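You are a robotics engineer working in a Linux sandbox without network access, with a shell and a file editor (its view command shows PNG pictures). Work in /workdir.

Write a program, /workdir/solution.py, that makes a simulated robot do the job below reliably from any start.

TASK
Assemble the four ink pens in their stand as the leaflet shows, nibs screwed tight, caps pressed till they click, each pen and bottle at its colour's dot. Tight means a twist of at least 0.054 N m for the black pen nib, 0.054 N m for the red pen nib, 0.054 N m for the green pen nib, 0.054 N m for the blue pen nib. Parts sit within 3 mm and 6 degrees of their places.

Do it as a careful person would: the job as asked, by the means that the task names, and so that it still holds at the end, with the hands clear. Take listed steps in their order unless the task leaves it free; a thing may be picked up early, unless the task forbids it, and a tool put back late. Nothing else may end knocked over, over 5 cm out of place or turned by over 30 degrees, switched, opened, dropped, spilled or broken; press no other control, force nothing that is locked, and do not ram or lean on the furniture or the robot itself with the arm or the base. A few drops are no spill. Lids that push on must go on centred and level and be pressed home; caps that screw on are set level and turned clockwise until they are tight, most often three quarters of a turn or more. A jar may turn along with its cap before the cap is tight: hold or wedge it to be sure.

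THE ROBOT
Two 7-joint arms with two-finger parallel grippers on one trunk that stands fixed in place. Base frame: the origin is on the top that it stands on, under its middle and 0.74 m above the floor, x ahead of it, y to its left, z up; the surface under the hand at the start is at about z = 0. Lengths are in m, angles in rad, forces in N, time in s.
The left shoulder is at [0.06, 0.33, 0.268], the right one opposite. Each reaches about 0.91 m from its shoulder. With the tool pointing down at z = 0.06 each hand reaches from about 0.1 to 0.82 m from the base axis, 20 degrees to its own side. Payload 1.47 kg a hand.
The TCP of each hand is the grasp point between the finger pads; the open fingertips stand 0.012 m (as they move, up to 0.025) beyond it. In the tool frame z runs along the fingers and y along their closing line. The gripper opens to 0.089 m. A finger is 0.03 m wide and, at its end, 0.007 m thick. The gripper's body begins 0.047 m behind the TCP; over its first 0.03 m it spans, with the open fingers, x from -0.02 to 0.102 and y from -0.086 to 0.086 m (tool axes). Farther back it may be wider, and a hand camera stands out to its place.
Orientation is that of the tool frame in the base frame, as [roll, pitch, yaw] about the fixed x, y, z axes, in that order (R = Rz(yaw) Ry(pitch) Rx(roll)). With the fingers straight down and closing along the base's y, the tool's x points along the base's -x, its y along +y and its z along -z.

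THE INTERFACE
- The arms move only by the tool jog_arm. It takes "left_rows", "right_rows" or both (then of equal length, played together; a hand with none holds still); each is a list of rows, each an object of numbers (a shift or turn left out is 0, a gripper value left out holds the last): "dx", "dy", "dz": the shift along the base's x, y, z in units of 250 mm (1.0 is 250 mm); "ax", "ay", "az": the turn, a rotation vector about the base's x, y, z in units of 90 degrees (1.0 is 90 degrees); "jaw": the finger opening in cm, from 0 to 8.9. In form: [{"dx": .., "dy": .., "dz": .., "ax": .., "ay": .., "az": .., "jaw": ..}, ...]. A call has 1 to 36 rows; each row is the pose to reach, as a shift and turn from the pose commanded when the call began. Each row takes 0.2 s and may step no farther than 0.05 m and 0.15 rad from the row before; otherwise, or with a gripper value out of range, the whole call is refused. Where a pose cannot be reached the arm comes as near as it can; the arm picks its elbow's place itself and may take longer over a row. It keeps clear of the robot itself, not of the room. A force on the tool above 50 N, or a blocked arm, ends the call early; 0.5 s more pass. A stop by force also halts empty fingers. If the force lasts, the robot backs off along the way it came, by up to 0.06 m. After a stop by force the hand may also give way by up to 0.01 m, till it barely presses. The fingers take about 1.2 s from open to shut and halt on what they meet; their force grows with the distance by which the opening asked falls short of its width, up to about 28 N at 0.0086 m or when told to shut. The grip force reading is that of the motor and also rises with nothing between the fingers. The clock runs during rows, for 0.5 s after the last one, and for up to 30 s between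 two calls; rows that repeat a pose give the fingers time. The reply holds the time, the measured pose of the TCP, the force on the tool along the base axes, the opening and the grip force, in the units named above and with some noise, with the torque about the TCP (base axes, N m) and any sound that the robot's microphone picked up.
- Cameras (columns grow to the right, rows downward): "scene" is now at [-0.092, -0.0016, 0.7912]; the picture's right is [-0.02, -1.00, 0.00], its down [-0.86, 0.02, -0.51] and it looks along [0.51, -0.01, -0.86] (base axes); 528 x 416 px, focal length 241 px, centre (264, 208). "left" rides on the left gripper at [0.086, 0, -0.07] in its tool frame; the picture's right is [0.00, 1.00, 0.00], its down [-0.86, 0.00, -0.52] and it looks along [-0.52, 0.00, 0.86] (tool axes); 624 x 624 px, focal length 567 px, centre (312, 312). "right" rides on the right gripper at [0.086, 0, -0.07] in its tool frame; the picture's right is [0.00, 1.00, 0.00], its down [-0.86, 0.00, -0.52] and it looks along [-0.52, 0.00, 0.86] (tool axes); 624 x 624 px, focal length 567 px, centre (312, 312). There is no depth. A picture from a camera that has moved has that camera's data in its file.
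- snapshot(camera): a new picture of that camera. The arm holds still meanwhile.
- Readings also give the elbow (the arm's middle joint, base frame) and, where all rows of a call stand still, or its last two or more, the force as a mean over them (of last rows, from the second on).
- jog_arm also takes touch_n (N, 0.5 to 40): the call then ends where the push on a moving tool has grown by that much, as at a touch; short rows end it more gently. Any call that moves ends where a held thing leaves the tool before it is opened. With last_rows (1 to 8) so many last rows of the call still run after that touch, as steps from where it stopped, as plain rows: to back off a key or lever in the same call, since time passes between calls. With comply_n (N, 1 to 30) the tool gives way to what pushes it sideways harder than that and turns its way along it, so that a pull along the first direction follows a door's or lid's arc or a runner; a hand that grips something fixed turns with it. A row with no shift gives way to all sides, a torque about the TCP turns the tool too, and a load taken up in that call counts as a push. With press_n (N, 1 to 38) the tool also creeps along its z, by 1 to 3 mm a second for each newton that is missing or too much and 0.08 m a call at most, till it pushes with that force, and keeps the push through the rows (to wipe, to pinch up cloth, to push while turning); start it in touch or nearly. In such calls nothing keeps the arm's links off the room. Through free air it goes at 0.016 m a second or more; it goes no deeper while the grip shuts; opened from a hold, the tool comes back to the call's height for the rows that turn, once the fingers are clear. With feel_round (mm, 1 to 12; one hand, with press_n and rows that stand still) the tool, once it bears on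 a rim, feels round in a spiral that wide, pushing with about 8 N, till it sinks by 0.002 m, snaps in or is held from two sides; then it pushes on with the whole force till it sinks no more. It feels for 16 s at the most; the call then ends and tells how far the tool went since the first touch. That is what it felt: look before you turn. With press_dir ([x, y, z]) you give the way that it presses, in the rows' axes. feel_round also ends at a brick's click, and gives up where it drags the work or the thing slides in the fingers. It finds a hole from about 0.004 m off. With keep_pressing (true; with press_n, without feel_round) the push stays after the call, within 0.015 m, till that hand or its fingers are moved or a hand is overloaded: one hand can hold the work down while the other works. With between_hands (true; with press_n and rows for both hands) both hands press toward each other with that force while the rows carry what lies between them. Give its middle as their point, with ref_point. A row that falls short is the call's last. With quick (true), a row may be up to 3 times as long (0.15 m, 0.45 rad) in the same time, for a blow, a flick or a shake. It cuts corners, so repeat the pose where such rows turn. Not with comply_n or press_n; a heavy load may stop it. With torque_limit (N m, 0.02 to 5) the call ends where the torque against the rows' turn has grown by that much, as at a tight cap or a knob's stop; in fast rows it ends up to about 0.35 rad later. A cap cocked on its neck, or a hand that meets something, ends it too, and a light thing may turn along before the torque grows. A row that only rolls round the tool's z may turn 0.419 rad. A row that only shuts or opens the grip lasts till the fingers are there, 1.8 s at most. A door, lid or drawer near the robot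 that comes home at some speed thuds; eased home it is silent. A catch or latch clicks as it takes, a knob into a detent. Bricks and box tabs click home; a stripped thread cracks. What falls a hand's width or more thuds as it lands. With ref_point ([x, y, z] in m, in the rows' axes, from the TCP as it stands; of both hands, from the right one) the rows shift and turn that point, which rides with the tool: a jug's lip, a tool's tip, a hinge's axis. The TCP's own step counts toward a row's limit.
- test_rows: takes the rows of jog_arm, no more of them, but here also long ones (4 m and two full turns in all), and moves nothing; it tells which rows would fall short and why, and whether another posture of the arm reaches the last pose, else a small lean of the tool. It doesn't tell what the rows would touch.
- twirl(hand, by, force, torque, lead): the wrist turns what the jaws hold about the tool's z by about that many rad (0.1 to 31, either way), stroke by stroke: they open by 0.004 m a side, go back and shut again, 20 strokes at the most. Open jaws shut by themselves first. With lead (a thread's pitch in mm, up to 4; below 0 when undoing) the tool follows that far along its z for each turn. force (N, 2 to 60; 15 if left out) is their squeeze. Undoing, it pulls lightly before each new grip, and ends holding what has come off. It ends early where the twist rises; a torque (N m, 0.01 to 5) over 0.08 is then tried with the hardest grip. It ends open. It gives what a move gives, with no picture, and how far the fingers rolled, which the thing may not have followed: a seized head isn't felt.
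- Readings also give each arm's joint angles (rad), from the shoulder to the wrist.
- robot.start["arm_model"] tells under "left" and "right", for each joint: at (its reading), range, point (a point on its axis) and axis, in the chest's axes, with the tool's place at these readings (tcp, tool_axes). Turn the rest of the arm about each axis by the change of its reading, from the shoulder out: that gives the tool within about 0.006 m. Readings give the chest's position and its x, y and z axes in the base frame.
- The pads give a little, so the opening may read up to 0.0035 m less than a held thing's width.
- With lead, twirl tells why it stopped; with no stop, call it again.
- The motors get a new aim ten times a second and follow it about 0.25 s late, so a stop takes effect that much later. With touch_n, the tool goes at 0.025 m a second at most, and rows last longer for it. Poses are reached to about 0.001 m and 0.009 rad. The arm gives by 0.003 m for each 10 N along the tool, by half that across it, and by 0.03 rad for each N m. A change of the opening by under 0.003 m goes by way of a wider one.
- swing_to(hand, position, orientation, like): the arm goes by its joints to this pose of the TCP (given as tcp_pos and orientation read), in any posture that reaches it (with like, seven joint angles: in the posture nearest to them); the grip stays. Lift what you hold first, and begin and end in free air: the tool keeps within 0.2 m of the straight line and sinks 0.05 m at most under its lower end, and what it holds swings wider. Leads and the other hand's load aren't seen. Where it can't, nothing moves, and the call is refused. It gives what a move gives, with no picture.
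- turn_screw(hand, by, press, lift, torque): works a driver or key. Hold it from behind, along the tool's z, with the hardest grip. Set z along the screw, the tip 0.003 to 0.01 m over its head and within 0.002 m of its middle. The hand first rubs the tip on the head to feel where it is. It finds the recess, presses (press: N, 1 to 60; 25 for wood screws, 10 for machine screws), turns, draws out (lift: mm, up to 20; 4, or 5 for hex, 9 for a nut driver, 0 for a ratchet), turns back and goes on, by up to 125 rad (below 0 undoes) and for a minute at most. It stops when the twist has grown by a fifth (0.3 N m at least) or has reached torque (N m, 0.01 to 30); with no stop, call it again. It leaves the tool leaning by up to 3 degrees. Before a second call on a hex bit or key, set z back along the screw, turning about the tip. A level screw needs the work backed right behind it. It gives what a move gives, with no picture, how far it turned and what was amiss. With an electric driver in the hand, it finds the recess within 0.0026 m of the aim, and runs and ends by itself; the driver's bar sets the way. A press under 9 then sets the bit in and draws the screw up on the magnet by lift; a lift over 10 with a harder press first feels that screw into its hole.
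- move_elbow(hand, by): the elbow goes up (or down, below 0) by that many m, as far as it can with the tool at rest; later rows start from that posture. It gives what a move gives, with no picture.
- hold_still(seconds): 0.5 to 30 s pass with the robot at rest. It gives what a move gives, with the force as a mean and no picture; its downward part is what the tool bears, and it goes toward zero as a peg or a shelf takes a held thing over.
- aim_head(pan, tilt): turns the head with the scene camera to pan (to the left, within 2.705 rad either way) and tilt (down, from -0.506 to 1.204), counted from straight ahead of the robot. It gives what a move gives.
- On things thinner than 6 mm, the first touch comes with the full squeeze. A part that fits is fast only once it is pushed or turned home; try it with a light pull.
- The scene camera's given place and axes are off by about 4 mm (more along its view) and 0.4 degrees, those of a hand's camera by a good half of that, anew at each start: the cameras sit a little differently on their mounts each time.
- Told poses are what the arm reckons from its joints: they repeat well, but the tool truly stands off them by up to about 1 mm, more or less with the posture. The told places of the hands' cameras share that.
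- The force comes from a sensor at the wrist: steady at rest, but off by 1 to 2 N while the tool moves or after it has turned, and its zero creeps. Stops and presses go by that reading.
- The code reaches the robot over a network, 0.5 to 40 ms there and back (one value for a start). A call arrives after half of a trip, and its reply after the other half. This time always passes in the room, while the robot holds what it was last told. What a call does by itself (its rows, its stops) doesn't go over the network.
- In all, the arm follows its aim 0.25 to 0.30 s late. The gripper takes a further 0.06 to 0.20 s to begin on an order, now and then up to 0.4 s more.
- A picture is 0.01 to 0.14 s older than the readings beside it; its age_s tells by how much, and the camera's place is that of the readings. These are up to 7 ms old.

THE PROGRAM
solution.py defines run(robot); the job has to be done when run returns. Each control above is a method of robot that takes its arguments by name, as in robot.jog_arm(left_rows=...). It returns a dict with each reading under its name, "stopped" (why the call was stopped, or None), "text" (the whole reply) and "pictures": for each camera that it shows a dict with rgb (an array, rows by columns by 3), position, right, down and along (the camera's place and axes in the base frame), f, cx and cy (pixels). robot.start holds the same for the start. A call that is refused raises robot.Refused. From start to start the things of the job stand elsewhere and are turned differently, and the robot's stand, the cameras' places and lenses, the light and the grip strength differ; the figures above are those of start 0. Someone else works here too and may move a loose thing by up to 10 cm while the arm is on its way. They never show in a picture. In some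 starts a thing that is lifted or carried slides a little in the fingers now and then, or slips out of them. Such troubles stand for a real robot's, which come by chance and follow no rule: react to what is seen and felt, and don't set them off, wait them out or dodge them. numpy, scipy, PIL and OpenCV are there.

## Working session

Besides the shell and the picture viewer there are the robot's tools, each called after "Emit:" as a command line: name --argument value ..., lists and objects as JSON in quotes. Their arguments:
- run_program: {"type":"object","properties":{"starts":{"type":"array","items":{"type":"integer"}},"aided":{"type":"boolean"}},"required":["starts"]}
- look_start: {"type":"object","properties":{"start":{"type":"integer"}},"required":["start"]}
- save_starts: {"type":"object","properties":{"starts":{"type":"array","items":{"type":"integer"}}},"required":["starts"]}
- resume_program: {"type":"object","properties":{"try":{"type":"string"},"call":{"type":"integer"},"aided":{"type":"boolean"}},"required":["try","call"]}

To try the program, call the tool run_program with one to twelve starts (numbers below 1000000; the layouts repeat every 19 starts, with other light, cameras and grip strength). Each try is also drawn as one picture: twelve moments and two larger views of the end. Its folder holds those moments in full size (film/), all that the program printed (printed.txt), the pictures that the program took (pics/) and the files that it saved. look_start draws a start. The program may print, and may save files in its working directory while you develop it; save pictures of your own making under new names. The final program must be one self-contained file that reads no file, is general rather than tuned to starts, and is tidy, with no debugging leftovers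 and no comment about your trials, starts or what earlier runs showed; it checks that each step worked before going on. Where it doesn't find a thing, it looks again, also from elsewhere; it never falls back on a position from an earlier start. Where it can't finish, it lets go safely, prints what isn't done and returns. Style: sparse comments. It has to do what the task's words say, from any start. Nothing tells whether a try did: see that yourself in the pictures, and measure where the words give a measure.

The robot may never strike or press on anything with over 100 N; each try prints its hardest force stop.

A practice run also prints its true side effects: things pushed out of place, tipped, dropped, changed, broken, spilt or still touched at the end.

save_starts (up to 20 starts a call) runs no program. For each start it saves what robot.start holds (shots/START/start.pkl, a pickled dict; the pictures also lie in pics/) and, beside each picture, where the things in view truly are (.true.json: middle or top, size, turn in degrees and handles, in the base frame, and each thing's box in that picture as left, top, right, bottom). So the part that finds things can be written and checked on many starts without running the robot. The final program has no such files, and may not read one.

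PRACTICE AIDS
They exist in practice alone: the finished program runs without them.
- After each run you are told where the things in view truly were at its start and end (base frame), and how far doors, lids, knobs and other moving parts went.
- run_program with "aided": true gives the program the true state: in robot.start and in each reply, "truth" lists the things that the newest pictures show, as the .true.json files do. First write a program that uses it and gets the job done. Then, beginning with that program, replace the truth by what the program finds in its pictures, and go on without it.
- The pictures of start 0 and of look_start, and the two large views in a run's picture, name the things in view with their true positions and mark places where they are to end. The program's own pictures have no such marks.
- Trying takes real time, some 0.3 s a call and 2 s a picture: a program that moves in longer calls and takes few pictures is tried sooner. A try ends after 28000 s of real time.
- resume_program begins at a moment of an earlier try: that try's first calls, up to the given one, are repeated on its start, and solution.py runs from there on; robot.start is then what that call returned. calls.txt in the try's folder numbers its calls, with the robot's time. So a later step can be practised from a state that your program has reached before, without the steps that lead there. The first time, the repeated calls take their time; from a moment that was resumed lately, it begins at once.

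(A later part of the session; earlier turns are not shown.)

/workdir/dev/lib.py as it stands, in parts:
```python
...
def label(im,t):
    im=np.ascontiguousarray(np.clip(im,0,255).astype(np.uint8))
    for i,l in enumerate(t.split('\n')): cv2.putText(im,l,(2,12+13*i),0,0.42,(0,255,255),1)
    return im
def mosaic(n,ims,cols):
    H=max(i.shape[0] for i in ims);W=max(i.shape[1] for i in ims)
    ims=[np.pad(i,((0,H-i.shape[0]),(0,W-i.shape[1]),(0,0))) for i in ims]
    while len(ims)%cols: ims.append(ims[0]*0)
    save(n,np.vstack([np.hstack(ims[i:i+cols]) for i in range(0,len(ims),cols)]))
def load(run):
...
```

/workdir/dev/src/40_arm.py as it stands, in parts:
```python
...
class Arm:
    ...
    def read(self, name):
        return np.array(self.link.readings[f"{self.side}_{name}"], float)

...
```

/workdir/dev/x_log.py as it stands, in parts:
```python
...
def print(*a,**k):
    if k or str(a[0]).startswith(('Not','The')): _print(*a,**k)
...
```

```bash
cd /workdir/runs; ls 031_start227 031_start227/film; ls 031_start227/pics | tail -4; grep -m2 twirl 031_start227/calls.txt | cut -c1-300; grep -m2 press_n 031_start227/calls.txt | cut -c1-300; tail -3 031_start227/calls.txt | cut -c1-200
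```

```text
031_start227:
calls.txt
film
film.png
pics
printed.txt
solution.py

031_start227/film:
00_0s.png
01_25s.png
02_74s.png
03_99s.png
04_125s.png
05_179s.png
06_225s.png
07_316s.png
08_441s.png
09_646s.png
10_925s.png
11_990s.png
550_right.json
550_right.png
552_right.json
552_right.png
248 440.8 s twirl
274 542.2 s twirl
503 986.1 s snapshot
504 988.0 s swing_to
505 989.7 s swing_to
```

View /workdir/runs/031_start227/film.png

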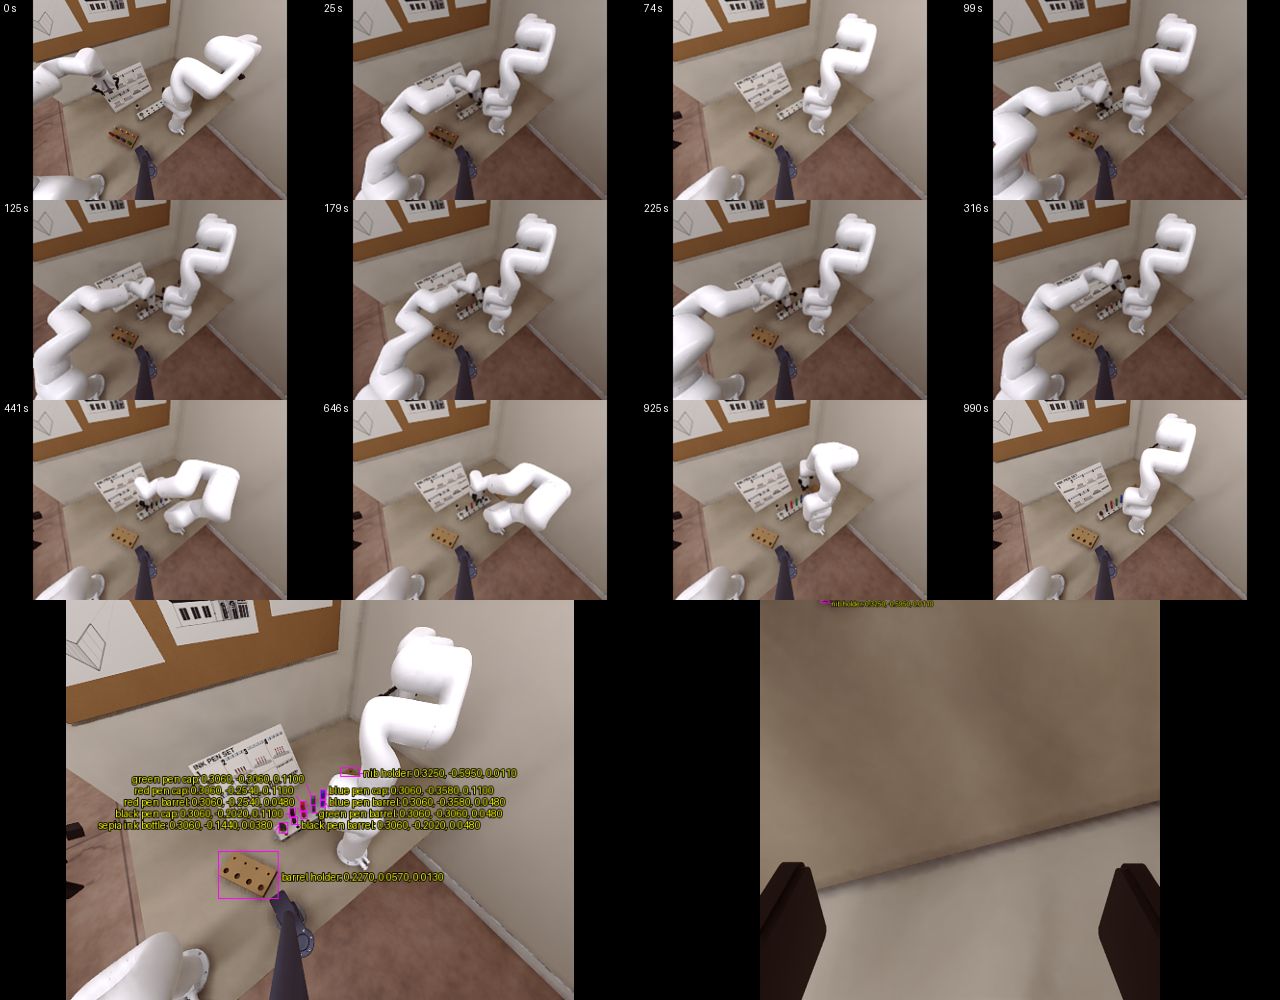

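```bash
cd /workdir/dev; cat > t58.py <<'EOF'
from lib import *
ims=[]
for r in sorted(glob.glob('/workdir/runs/%s_*'%sys.argv[1])):
    f=sorted(glob.glob(r+'/pics/*.png'),key=lambda f:int(f.split('/')[-1].split('_')[0]))[-1]
    im=cv2.imread(f)[:,:,::-1]; ims.append(label(cv2.resize(255*(im[::-1,::-1]/255)**.75,(380,380),interpolation=cv2.INTER_AREA),r[-3:]))
    print(r[-3:],f.split('/')[-1],'twirls',open(r+'/calls.txt').read().count('twirl'))
mosaic('a',ims,4)
EOF
python3 t58.py 031
```

```text
210 533_right.png twirls 4
212 621_right.png twirls 4
213 556_right.png twirls 4
217 561_left.png twirls 4
221 541_right.png twirls 5
223 544_right.png twirls 4
224 575_left.png twirls 5
225 556_left.png twirls 6
226 627_left.png twirls 4
227 552_right.png twirls 4
```

View /workdir/pics/a.png

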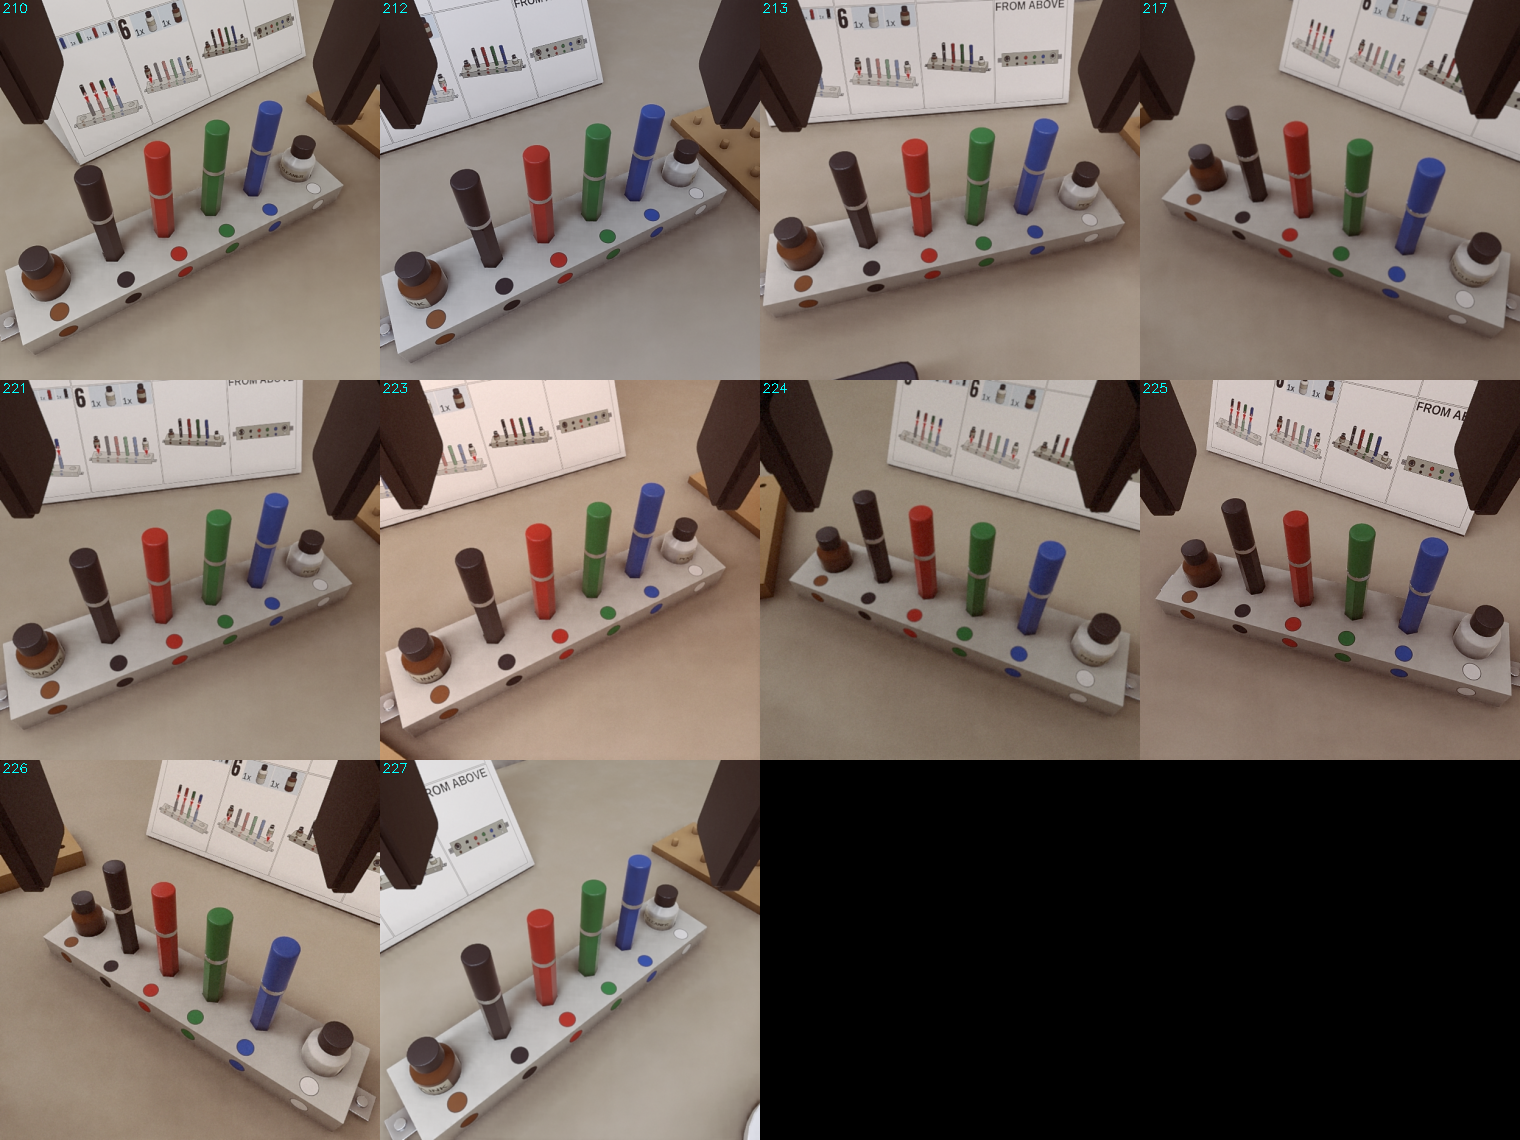

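```bash
cd /workdir/dev; grep -h " twirl " ../runs/02[3-8]_*/log.txt | grep -v "!" | sed -E 's/.*twirl (-?[0-9]+) ([0-9]+)[.0-9]* /\1 \2 /' | sort | uniq -c | sort -k2,2n -k3,3n | cut -c1-130; cat pv.py; for s in 212 224 226; do ls ../runs/031_start$s/pics/*.png | wc -l; done; python3 pv.py 031_start224 480 545; cp ../pics/a.png ../pics/b.png; python3 pv.py 031_start226 520 627
```

```text
      8 8 0 the twist at the wrist rose to the torque asked for
      4 24 18 None
     30 24 18 the twist at the wrist rose to the torque asked for
      4 24 19 None
      6 24 19 the twist at the wrist rose to the torque asked for
# pv.py run from to : mosaic of the run's own pictures numbered in this range
from lib import *
import os
fs=sorted(glob.glob(f'/workdir/runs/{sys.argv[1]}/pics/*.png'),key=lambda f:int(os.path.basename(f).split('_')[0]))
ims=[label(small(255*(cv2.imread(f)[:,:,::-1]/255)**.7,250),os.path.basename(f)) for f in fs if int(sys.argv[2])<=int(os.path.basename(f).split('_')[0])<=int(sys.argv[3])]
mosaic('a',ims,6); print(len(fs),len(ims))
126
114
120
114 15
120 19
```

View /workdir/pics/b.png

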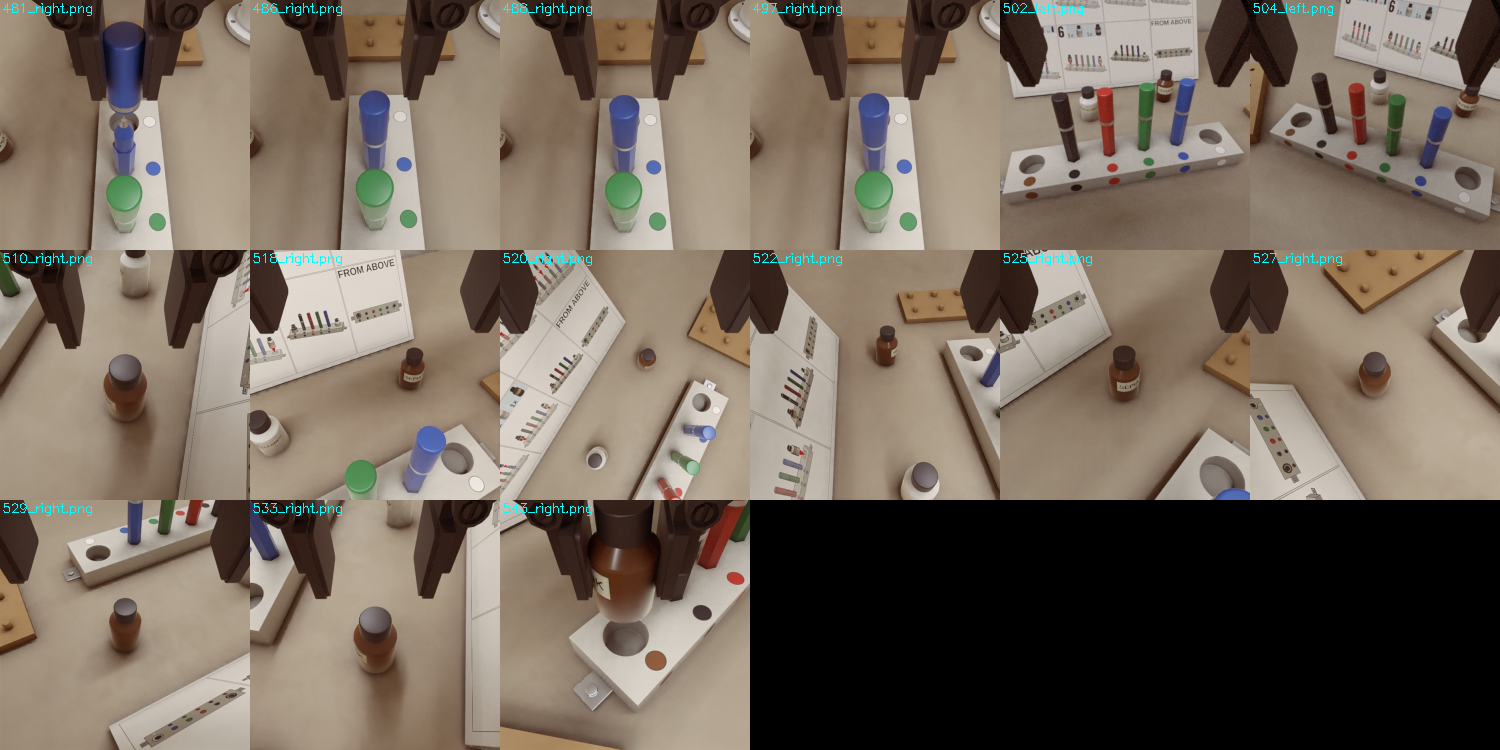

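View /workdir/pics/a.png

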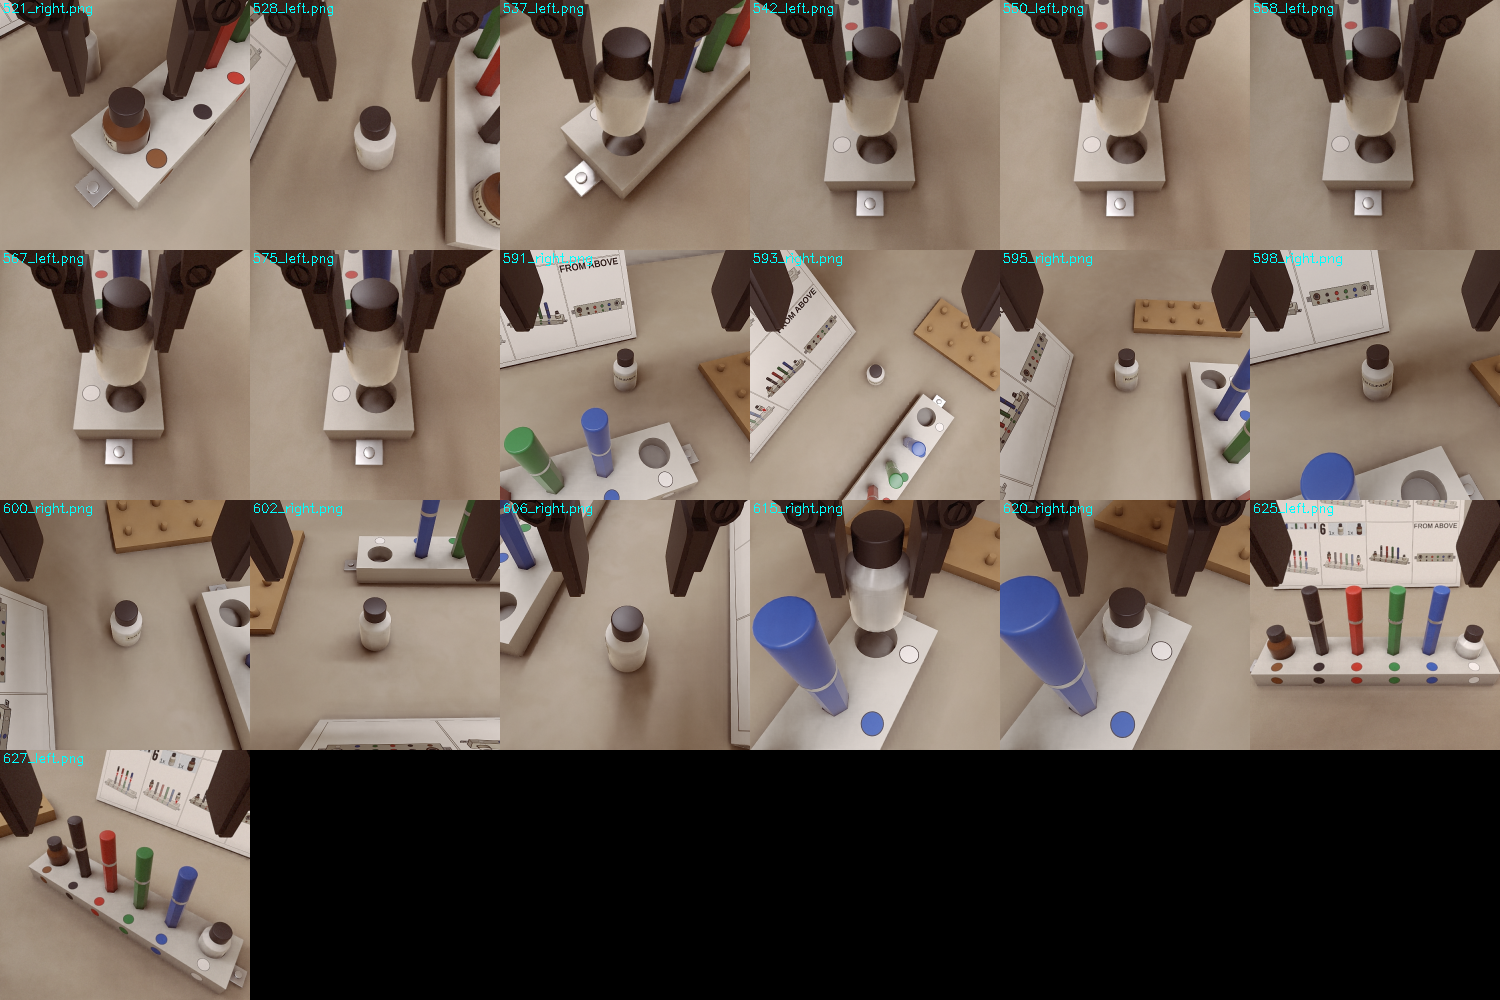

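```bash
cd /workdir/dev; cat > t59.py <<'EOF'
from lib import *
def at(n,u,v,z=0.064):
    d=json.load(open(f'/workdir/runs/031_start224/pics/{n}.json')); u,v=624-u*624/250,624-v*624/250
    r=np.array(d['along'])+np.array(d['right'])*(u-d['cx'])/d['f']+np.array(d['down'])*(v-d['cy'])/d['f']; p=np.array(d['position']); return (p+r*(z-p[2])/r[2])*1000
print(at('510_right',125,116),at('533_right',125,118))
EOF
python3 t59.py; md5sum ../solution.py
```

```text
[459.15 -89.61  64.  ] [ 436.45 -137.43   64.  ]
951607d68ee4bdd3618a03980d034016  ../solution.py
```

Emit:
run_program --starts '[209,211,214,215,216,218,219,220,222]'

```text
start 209: the program ran to its end; ended at 1132 s after 613 calls; force stops 0; side effects: none; picture: runs/032_start209/film.png
truly, at the start (base frame, m): black pen barrel middle [0.33, 0.325, 0.048], turned -106.0 degrees; red pen barrel middle [0.38, 0.31, 0.048], turned -106.0 degrees; green pen barrel middle [0.231, 0.354, 0.048], turned -106.0 degrees; green ink cartridge middle [0.366, 0.26, 0.044], turned -106.0 degrees; blue pen barrel middle [0.281, 0.34, 0.048], turned -106.0 degrees; sepia ink bottle middle [0.355, -0.149, 0.032], turned 148.0 degrees; pen cleaner bottle middle [0.398, 0.048, 0.032], turned 14.0 degrees; black pen nib middle [0.505, -0.299, 0.033], turned -33.0 degrees; black pen cap middle [0.291, -0.314, 0.01], turned 82.0 degrees; red pen nib middle [0.449, -0.266, 0.033], turned -98.0 degrees; red pen cap middle [0.414, -0.35, 0.024], turned 29.0 degrees; green pen nib middle [0.364, -0.288, 0.033], turned -177.0 degrees; green pen cap middle [0.344, -0.398, 0.024], turned -158.0 degrees; blue pen cap middle [0.462, -0.358, 0.024], turned 86.0 degrees; leaflet middle [0.587, 0.132, 0.133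], turned -100.0 degrees; barrel holder middle [0.298, 0.307, 0.013], turned -106.0 degrees
truly, at the end (base frame, m): black pen barrel middle [0.306, 0.098, 0.048], turned -152.0 degrees; red pen barrel middle [0.306, 0.046, 0.048], turned 147.0 degrees; green pen barrel middle [0.306, -0.006, 0.048], turned 148.0 degrees; blue pen barrel middle [0.306, -0.058, 0.048], turned -93.0 degrees; sepia ink bottle middle [0.306, 0.156, 0.038], turned -54.0 degrees; pen cleaner bottle middle [0.306, -0.116, 0.038], turned -57.0 degrees; black pen cap middle [0.306, 0.098, 0.11], turned -105.0 degrees; red pen cap middle [0.306, 0.046, 0.11], turned 88.0 degrees; green pen cap middle [0.306, -0.006, 0.11], turned -54.0 degrees; blue pen cap middle [0.306, -0.058, 0.11], turned 100.0 degrees; barrel holder middle [0.298, 0.308, 0.013], turned -106.0 degrees; nib holder middle [0.42, -0.288, 0.011], turned -98.0 degrees
black cap: it does not go in as it was held
black cap: the fingers did not close on it alone
red cap: the right arm was stopped: stopped in row 8 (right hand): the held thing left the tool; the commanded pose is now the measured one
The pens are assembled and the bottles are in place.

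start 211: the program ran to its end; ended at 997 s after 522 calls; force stops 0; side effects: none; picture: runs/032_start211/film.png
truly, at the start (base frame, m): black pen barrel middle [0.318, 0.388, 0.048], turned -78.0 degrees; black ink cartridge middle [0.277, 0.326, 0.044], turned -78.0 degrees; red pen barrel middle [0.368, 0.398, 0.048], turned -78.0 degrees; red ink cartridge middle [0.226, 0.316, 0.044], turned -78.0 degrees; green pen barrel middle [0.216, 0.367, 0.048], turned -78.0 degrees; green ink cartridge middle [0.379, 0.347, 0.044], turned -78.0 degrees; blue pen barrel middle [0.267, 0.377, 0.048], turned -78.0 degrees; blue ink cartridge middle [0.328, 0.337, 0.044], turned -78.0 degrees; sepia ink bottle middle [0.397, -0.118, 0.032], turned -116.0 degrees; pen cleaner bottle middle [0.411, 0.191, 0.032], turned -2.0 degrees; black pen nib middle [0.467, -0.251, 0.021], turned 127.0 degrees; black pen cap middle [0.279, -0.387, 0.024], turned 98.0 degrees; red pen nib middle [0.321, -0.225, 0.021], turned 86.0 degrees; red pen cap middle [0.299, -0.321, 0.036], turned -90.0 degrees; green pen nib middle [0.299, -0.269, 0.033], turned -90.0 degrees; green pen cap middle [0.323, -0.379, 0.024], turned -138.0 degrees
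truly, at the end (base frame, m): black pen barrel middle [0.306, 0.098, 0.048], turned 147.0 degrees; red pen barrel middle [0.306, 0.046, 0.048], turned 148.0 degrees; green pen barrel middle [0.306, -0.006, 0.048], turned 147.0 degrees; blue pen barrel middle [0.306, -0.058, 0.048], turned 27.0 degrees; sepia ink bottle middle [0.306, 0.156, 0.038], turned -81.0 degrees; pen cleaner bottle middle [0.306, -0.116, 0.038], turned -75.0 degrees; black pen cap middle [0.306, 0.098, 0.11], turned -28.0 degrees; red pen cap middle [0.306, 0.046, 0.11], turned -111.0 degrees; green pen cap middle [0.306, -0.006, 0.11], turned -161.0 degrees; blue pen cap middle [0.306, -0.058, 0.11], turned 19.0 degrees; barrel holder middle [0.297, 0.357, 0.013], turned -78.0 degrees; nib holder middle [0.325, -0.295, 0.011], turned -90.0 degrees
sepia bottle: the fingers did not close on it alone
The pens are assembled and the bottles are in place.

start 214: the program ran to its end; ended at 1028 s after 546 calls; force stops 0; side effects: none; picture: runs/032_start214/film.png
truly, at the start (base frame, m): black pen barrel middle [0.329, 0.322, 0.048], turned -69.0 degrees; black ink cartridge middle [0.299, 0.255, 0.044], turned -69.0 degrees; red pen barrel middle [0.378, 0.34, 0.048], turned -69.0 degrees; red ink cartridge middle [0.25, 0.236, 0.044], turned -69.0 degrees; green pen barrel middle [0.232, 0.285, 0.048], turned -69.0 degrees; green ink cartridge middle [0.396, 0.291, 0.044], turned -69.0 degrees; blue pen barrel middle [0.281, 0.303, 0.048], turned -69.0 degrees; blue ink cartridge middle [0.348, 0.273, 0.044], turned -69.0 degrees; sepia ink bottle middle [0.373, -0.117, 0.032], turned -147.0 degrees; pen cleaner bottle middle [0.354, 0.143, 0.032],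 turned 150.0 degrees; black pen nib middle [0.451, -0.346, 0.021], turned -32.0 degrees; black pen cap middle [0.25, -0.342, 0.036], turned 11.0 degrees; red pen nib middle [0.361, -0.256, 0.033], turned -8.0 degrees; red pen cap middle [0.3, -0.466, 0.024], turned 110.0 degrees; green pen nib middle [0.298, -0.305, 0.033], turned 94.0 degrees; green pen cap middle [0.334, -0.425, 0.024], turned 138.0 degrees
truly, at the end (base frame, m): black pen barrel middle [0.306, 0.048, 0.048], turned -92.0 degrees; red pen barrel middle [0.306, -0.004, 0.048], turned 148.0 degrees; green pen barrel middle [0.306, -0.056, 0.048], turned -153.0 degrees; blue pen barrel middle [0.306, -0.108, 0.048], turned 147.0 degrees; sepia ink bottle middle [0.306, 0.106, 0.038], turned -46.0 degrees; pen cleaner bottle middle [0.306, -0.166, 0.038], turned 155.0 degrees; black pen cap middle [0.306, 0.048, 0.11], turned 106.0 degrees; red pen cap middle [0.306, -0.004, 0.11], turned -84.0 degrees; green pen cap middle [0.306, -0.056, 0.11], turned -50.0 degrees; blue pen cap middle [0.306, -0.108, 0.11], turned -22.0 degrees; barrel holder middle [0.314, 0.288, 0.013], turned -69.0 degrees; nib holder middle [0.315, -0.299, 0.011], turned -93.0 degrees
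blue nib: it does not go in as it was held
The pens are assembled and the bottles are in place.

start 215: the program ran to its end; ended at 978 s after 520 calls; force stops 0; side effects: none; picture: runs/032_start215/film.png
truly, at the start (base frame, m): black pen barrel middle [0.333, 0.244, 0.048], turned -88.0 degrees; red pen barrel middle [0.385, 0.246, 0.048], turned -88.0 degrees; green pen barrel middle [0.229, 0.241, 0.048], turned -88.0 degrees; green ink cartridge middle [0.387, 0.194, 0.044], turned -88.0 degrees; blue pen barrel middle [0.281, 0.243, 0.048], turned -88.0 degrees; sepia ink bottle middle [0.415, -0.25, 0.032], turned -142.0 degrees; pen cleaner bottle middle [0.412, 0.003, 0.032], turned -16.0 degrees; black pen nib middle [0.394, -0.322, 0.021], turned 39.0 degrees; red pen cap middle [0.22, -0.464, 0.036], turned -71.0 degrees; green pen cap middle [0.377, -0.48, 0.024], turned 75.0 degrees; blue pen cap middle [0.364, -0.42, 0.01], turned 109.0 degrees; leaflet middle [0.571, -0.027, 0.133], turned -84.0 degrees; barrel holder middle [0.308, 0.218, 0.013], turned -88.0 degrees; nib holder middle [0.236, -0.431, 0.011], turned -71.0 degrees
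truly, at the end (base frame, m): black pen barrel middle [0.306, -0.002, 0.048], turned -152.0 degrees; red pen barrel middle [0.306, -0.054, 0.048], turned -153.0 degrees; green pen barrel middle [0.306, -0.106, 0.048], turned -152.0 degrees; blue pen barrel middle [0.306, -0.158, 0.048], turned -152.0 degrees; sepia ink bottle middle [0.306, 0.056, 0.038], turned -54.0 degrees; pen cleaner bottle middle [0.305, -0.216, 0.038], turned -57.0 degrees; black pen cap middle [0.306, -0.002, 0.11], turned 92.0 degrees; red pen cap middle [0.306, -0.054, 0.11], turned 55.0 degrees; green pen cap middle [0.306, -0.106, 0.11], turned 150.0 degrees; blue pen cap middle [0.306, -0.158, 0.11], turned -99.0 degrees; nib holder middle [0.236, -0.431, 0.011], turned -71.0 degrees; barrel holder middle [0.308, 0.218, 0.013], turned -88.0 degrees
The pens are assembled and the bottles are in place.

start 216: the program ran to its end; ended at 953 s after 506 calls; force stops 0; side effects: none; picture: runs/032_start216/film.png
truly, at the start (base frame, m): black pen barrel middle [0.41, 0.379, 0.048], turned -109.0 degrees; red pen barrel middle [0.459, 0.362, 0.048], turned -109.0 degrees; green pen barrel middle [0.312, 0.413, 0.048], turned -109.0 degrees; green ink cartridge middle [0.442, 0.313, 0.044], turned -109.0 degrees; blue pen barrel middle [0.361, 0.396, 0.048], turned -109.0 degrees; blue ink cartridge middle [0.393, 0.33, 0.044], turned -109.0 degrees; sepia ink bottle middle [0.404, -0.102, 0.032], turned 53.0 degrees; pen cleaner bottle middle [0.423, 0.009, 0.032], turned 4.0 degrees; black pen nib middle [0.393, -0.226, 0.021], turned 69.0 degrees; black pen cap middle [0.189, -0.288, 0.024], turned -147.0 degrees; red pen nib middle [0.373, -0.28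, 0.033], turned -92.0 degrees; red pen cap middle [0.301, -0.403, 0.024], turned 7.0 degrees; green pen nib middle [0.321, -0.278, 0.033], turned -92.0 degrees; green pen cap middle [0.349, -0.41, 0.024], turned 52.0 degrees; blue pen nib middle [0.302, -0.243, 0.021], turned 132.0 degrees; blue pen cap middle [0.476, -0.338, 0.01], turned 86.0 degrees
truly, at the end (base frame, m): black pen barrel middle [0.306, 0.098, 0.048], turned 148.0 degrees; red pen barrel middle [0.306, 0.046, 0.048], turned 147.0 degrees; green pen barrel middle [0.306, -0.006, 0.048], turned -153.0 degrees; blue pen barrel middle [0.306, -0.058, 0.048], turned 147.0 degrees; sepia ink bottle middle [0.306, 0.155, 0.038], turned -97.0 degrees; pen cleaner bottle middle [0.306, -0.116, 0.038], turned -40.0 degrees; black pen cap middle [0.306, 0.098, 0.11], turned -75.0 degrees; red pen cap middle [0.306, 0.046, 0.11], turned 105.0 degrees; green pen cap middle [0.306, -0.006, 0.11], turned 141.0 degrees; blue pen cap middle [0.306, -0.058, 0.11], turned 100.0 degrees; barrel holder middle [0.377, 0.363, 0.013], turned -109.0 degrees; nib holder middle [0.346, -0.305, 0.011], turned -92.0 degrees
The pens are assembled and the bottles are in place.

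start 218: the program ran to its end; ended at 986 s after 500 calls; force stops 0; side effects: none; picture: runs/032_start218/film.png
truly, at the start (base frame, m): black pen barrel middle [0.254, 0.209, 0.048], turned -74.0 degrees; red pen barrel middle [0.303, 0.224, 0.048], turned -74.0 degrees; green pen barrel middle [0.154, 0.18, 0.048], turned -74.0 degrees; blue pen barrel middle [0.204, 0.195, 0.048], turned -74.0 degrees; sepia ink bottle middle [0.385, -0.303, 0.032], turned 11.0 degrees; pen cleaner bottle middle [0.449, -0.211, 0.032], turned 119.0 degrees; black pen cap middle [0.193, -0.502, 0.024], turned -88.0 degrees; red pen cap middle [0.273, -0.529, 0.036], turned 178.0 degrees; green pen cap middle [0.354, -0.612, 0.024], turned 20.0 degrees; blue pen cap middle [0.406, -0.591, 0.024], turned 71.0 degrees; leaflet middle [0.625, -0.218, 0.133], turned -102.0 degrees; barrel holder middle [0.236, 0.177, 0.013], turned -74.0 degrees
truly, at the end (base frame, m): black pen barrel middle [0.306, -0.102, 0.048], turned 148.0 degrees; red pen barrel middle [0.306, -0.154, 0.048], turned 147.0 degrees; red ink cartridge middle [0.306, -0.154, 0.066], turned 11.0 degrees; green pen barrel middle [0.306, -0.206, 0.048], turned -93.0 degrees; green ink cartridge middle [0.306, -0.206, 0.066], turned 178.0 degrees; blue pen barrel middle [0.306, -0.258, 0.048], turned -33.0 degrees; blue ink cartridge middle [0.306, -0.258, 0.066], turned 114.0 degrees; sepia ink bottle middle [0.306, -0.044, 0.038], turned 54.0 degrees; pen cleaner bottle middle [0.305, -0.316, 0.038], turned -92.0 degrees; black pen cap middle [0.306, -0.102, 0.11], turned -161.0 degrees; red pen cap middle [0.306, -0.154, 0.11], turned -94.0 degrees; green pen cap middle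 [0.306, -0.206, 0.11], turned -154.0 degrees; blue pen cap middle [0.306, -0.258, 0.11], turned -108.0 degrees; nib holder middle [0.321, -0.502, 0.011], turned -89.0 degrees; barrel holder middle [0.236, 0.177, 0.013], turned -74.0 degrees
The pens are assembled and the bottles are in place.

start 219: the program ran to its end; ended at 1215 s after 656 calls; force stops 0; side effects: none; picture: runs/032_start219/film.png
truly, at the start (base frame, m): black pen barrel middle [0.323, 0.275, 0.048], turned -87.0 degrees; black ink cartridge middle [0.274, 0.221, 0.044], turned -87.0 degrees; red pen barrel middle [0.375, 0.278, 0.048], turned -87.0 degrees; red ink cartridge middle [0.222, 0.218, 0.044], turned -87.0 degrees; green pen barrel middle [0.219, 0.27, 0.048], turned -87.0 degrees; green ink cartridge middle [0.378, 0.226, 0.044], turned -87.0 degrees; blue pen barrel middle [0.271, 0.273, 0.048], turned -87.0 degrees; blue ink cartridge middle [0.326, 0.223, 0.044], turned -87.0 degrees; sepia ink bottle middle [0.385, -0.301, 0.032], turned 2.0 degrees; pen cleaner bottle middle [0.403, 0.054, 0.032], turned -119.0 degrees; black pen nib middle [0.349, -0.308, 0.007], turned 150.0 degrees; black pen cap middle [0.194, -0.474, 0.01], turned -52.0 degrees; red pen cap middle [0.288, -0.48, 0.01], turned 3.0 degrees; green pen cap middle [0.326, -0.51, 0.024], turned -32.0 degrees; blue pen cap middle [0.359, -0.438, 0.036], turned 13.0 degrees; leaflet middle [0.605, -0.162, 0.133], turned -85.0 degrees
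truly, at the end (base frame, m): black pen barrel middle [0.306, -0.002, 0.048], turned 87.0 degrees; red pen barrel middle [0.306, -0.054, 0.048], turned 147.0 degrees; green pen barrel middle [0.306, -0.106, 0.048], turned 147.0 degrees; blue pen barrel middle [0.306, -0.158, 0.048], turned 27.0 degrees; sepia ink bottle middle [0.306, 0.056, 0.038], turned 27.0 degrees; pen cleaner bottle middle [0.306, -0.216, 0.038], turned -67.0 degrees; black pen cap middle [0.306, -0.002, 0.11], turned -97.0 degrees; red pen cap middle [0.306, -0.054, 0.11], turned 165.0 degrees; green pen cap middle [0.306, -0.106, 0.11], turned -25.0 degrees; blue pen cap middle [0.306, -0.158, 0.11], turned 122.0 degrees; barrel holder middle [0.298, 0.248, 0.013], turned -87.0 degrees; nib holder middle [0.311, -0.404, 0.011], turned -86.0 degrees
black nib: it does not go in as it was held
black cap: it does not go in as it was held
red cap: it does not go in as it was held
The pens are assembled and the bottles are in place.

start 220: the program ran to its end; ended at 1034 s after 532 calls; force stops 0; side effects: none; picture: runs/032_start220/film.png
truly, at the start (base frame, m): black pen barrel middle [0.242, 0.195, 0.048], turned -78.0 degrees; red pen barrel middle [0.293, 0.205, 0.048], turned -78.0 degrees; green pen barrel middle [0.14, 0.173, 0.048], turned -78.0 degrees; green ink cartridge middle [0.303, 0.154, 0.044], turned -78.0 degrees; blue pen barrel middle [0.191, 0.184, 0.048], turned -78.0 degrees; sepia ink bottle middle [0.406, -0.298, 0.032], turned 118.0 degrees; pen cleaner bottle middle [0.394, -0.153, 0.032], turned 84.0 degrees; black pen nib middle [0.458, -0.475, 0.021], turned 26.0 degrees; black pen cap middle [0.306, -0.587, 0.024], turned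 128.0 degrees; red pen nib middle [0.368, -0.385, 0.021], turned -88.0 degrees; red pen cap middle [0.322, -0.54, 0.036], turned 162.0 degrees; green pen nib middle [0.331, -0.42, 0.021], turned 76.0 degrees; green pen cap middle [0.349, -0.494, 0.036], turned -90.0 degrees; blue pen cap middle [0.387, -0.515, 0.036], turned -44.0 degrees; leaflet middle [0.57, -0.225, 0.133], turned -92.0 degrees; nib holder middle [0.325, -0.495, 0.011], turned -90.0 degrees
truly, at the end (base frame, m): black pen barrel middle [0.306, -0.102, 0.048], turned 87.0 degrees; red pen barrel middle [0.306, -0.154, 0.048], turned 87.0 degrees; red ink cartridge middle [0.306, -0.154, 0.066], turned 8.0 degrees; green pen barrel middle [0.306, -0.206, 0.048], turned -92.0 degrees; green ink cartridge middle [0.306, -0.206, 0.066], turned 178.0 degrees; blue pen barrel middle [0.306, -0.258, 0.048], turned -33.0 degrees; blue ink cartridge middle [0.306, -0.258, 0.066], turned 115.0 degrees; sepia ink bottle middle [0.306, -0.044, 0.038], turned 161.0 degrees; pen cleaner bottle middle [0.306, -0.316, 0.038], turned -87.0 degrees; black pen cap middle [0.306, -0.102, 0.11], turned 180.0 degrees; red pen cap middle [0.306, -0.154, 0.11], turned -55.0 degrees; green pen cap middle [0.306, -0.206, 0.11], turned 63.0 degrees; blue pen cap middle [0.306, -0.258, 0.11], turned 74.0 degrees; nib holder middle [0.325, -0.495, 0.011], turned -90.0 degrees; barrel holder middle [0.222, 0.164, 0.013], turned -78.0 degrees
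blue nib: it does not go in as it was held
The pens are assembled and the bottles are in place.

start 222: the program ran to its end; ended at 1192 s after 640 calls; force stops 0; side effects: none; picture: runs/032_start222/film.png
truly, at the start (base frame, m): black pen barrel middle [0.413, 0.271, 0.048], turned -107.0 degrees; red pen barrel middle [0.463, 0.256, 0.048], turned -107.0 degrees; red ink cartridge middle [0.298, 0.253, 0.044], turned -107.0 degrees; green pen barrel middle [0.314, 0.302, 0.048], turned -107.0 degrees; green ink cartridge middle [0.447, 0.206, 0.044], turned -107.0 degrees; blue pen barrel middle [0.363, 0.287, 0.048], turned -107.0 degrees; sepia ink bottle middle [0.457, -0.236, 0.032], turned -34.0 degrees; pen cleaner bottle middle [0.44, 0.004, 0.032], turned 145.0 degrees; black pen nib middle [0.466, -0.33, 0.021], turned -14.0 degrees; blue pen nib middle [0.212, -0.326, 0.008], turned 27.0 degrees; blue pen cap middle [0.398, -0.484, 0.024], turned 98.0 degrees; leaflet middle [0.609, -0.117, 0.133], turned -94.0 degrees; barrel holder middle [0.38, 0.254, 0.013], turned -107.0 degrees; nib holder middle [0.325, -0.395, 0.011], turned -90.0 degrees
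truly, at the end (base frame, m): black pen barrel middle [0.306, -0.002, 0.048], turned 147.0 degrees; red pen barrel middle [0.306, -0.054, 0.048], turned 148.0 degrees; green pen barrel middle [0.306, -0.106, 0.048], turned 27.0 degrees; blue pen barrel middle [0.306, -0.158, 0.048], turned 147.0 degrees; sepia ink bottle middle [0.306, 0.056, 0.038], turned 179.0 degrees; pen cleaner bottle middle [0.306, -0.216, 0.038], turned 102.0 degrees; black pen cap middle [0.306, -0.002, 0.11], turned 161.0 degrees; red pen cap middle [0.306, -0.054, 0.11], turned 177.0 degrees; green pen cap middle [0.306, -0.106, 0.11], turned -135.0 degrees; blue pen cap middle [0.306, -0.158, 0.11], turned -138.0 degrees; barrel holder middle [0.38, 0.254, 0.013], turned -107.0 degrees; nib holder middle [0.325, -0.395, 0.011], turned -90.0 degrees
blue nib: it does not go in as it was held
blue nib: the fingers did not close on it alone
blue nib: it does not go in as it was held
black cap: it is no longer where it was
The pens are assembled and the bottles are in place.
```

```bash
cd /workdir/dev; python3 t58.py 032 | tr '\n' ';'; python3 - <<'EOF'
import cv2
im=cv2.imread('/workdir/pics/a.png'); cv2.imwrite('/workdir/pics/c.png',cv2.resize(im,None,fx=0.75,fy=0.75,interpolation=cv2.INTER_AREA))
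EOF
python3 pv.py 032_start209 370 470; cp ../pics/a.png ../pics/b.png; python3 pv.py 032_start222 330 450
```

```text
209 661_left.png twirls 6;211 568_left.png twirls 6;214 593_right.png twirls 4;215 566_right.png twirls 5;216 549_left.png twirls 5;218 547_right.png twirls 4;219 706_right.png twirls 5;220 579_right.png twirls 4;222 689_right.png twirls 4;133 23
144 26
```

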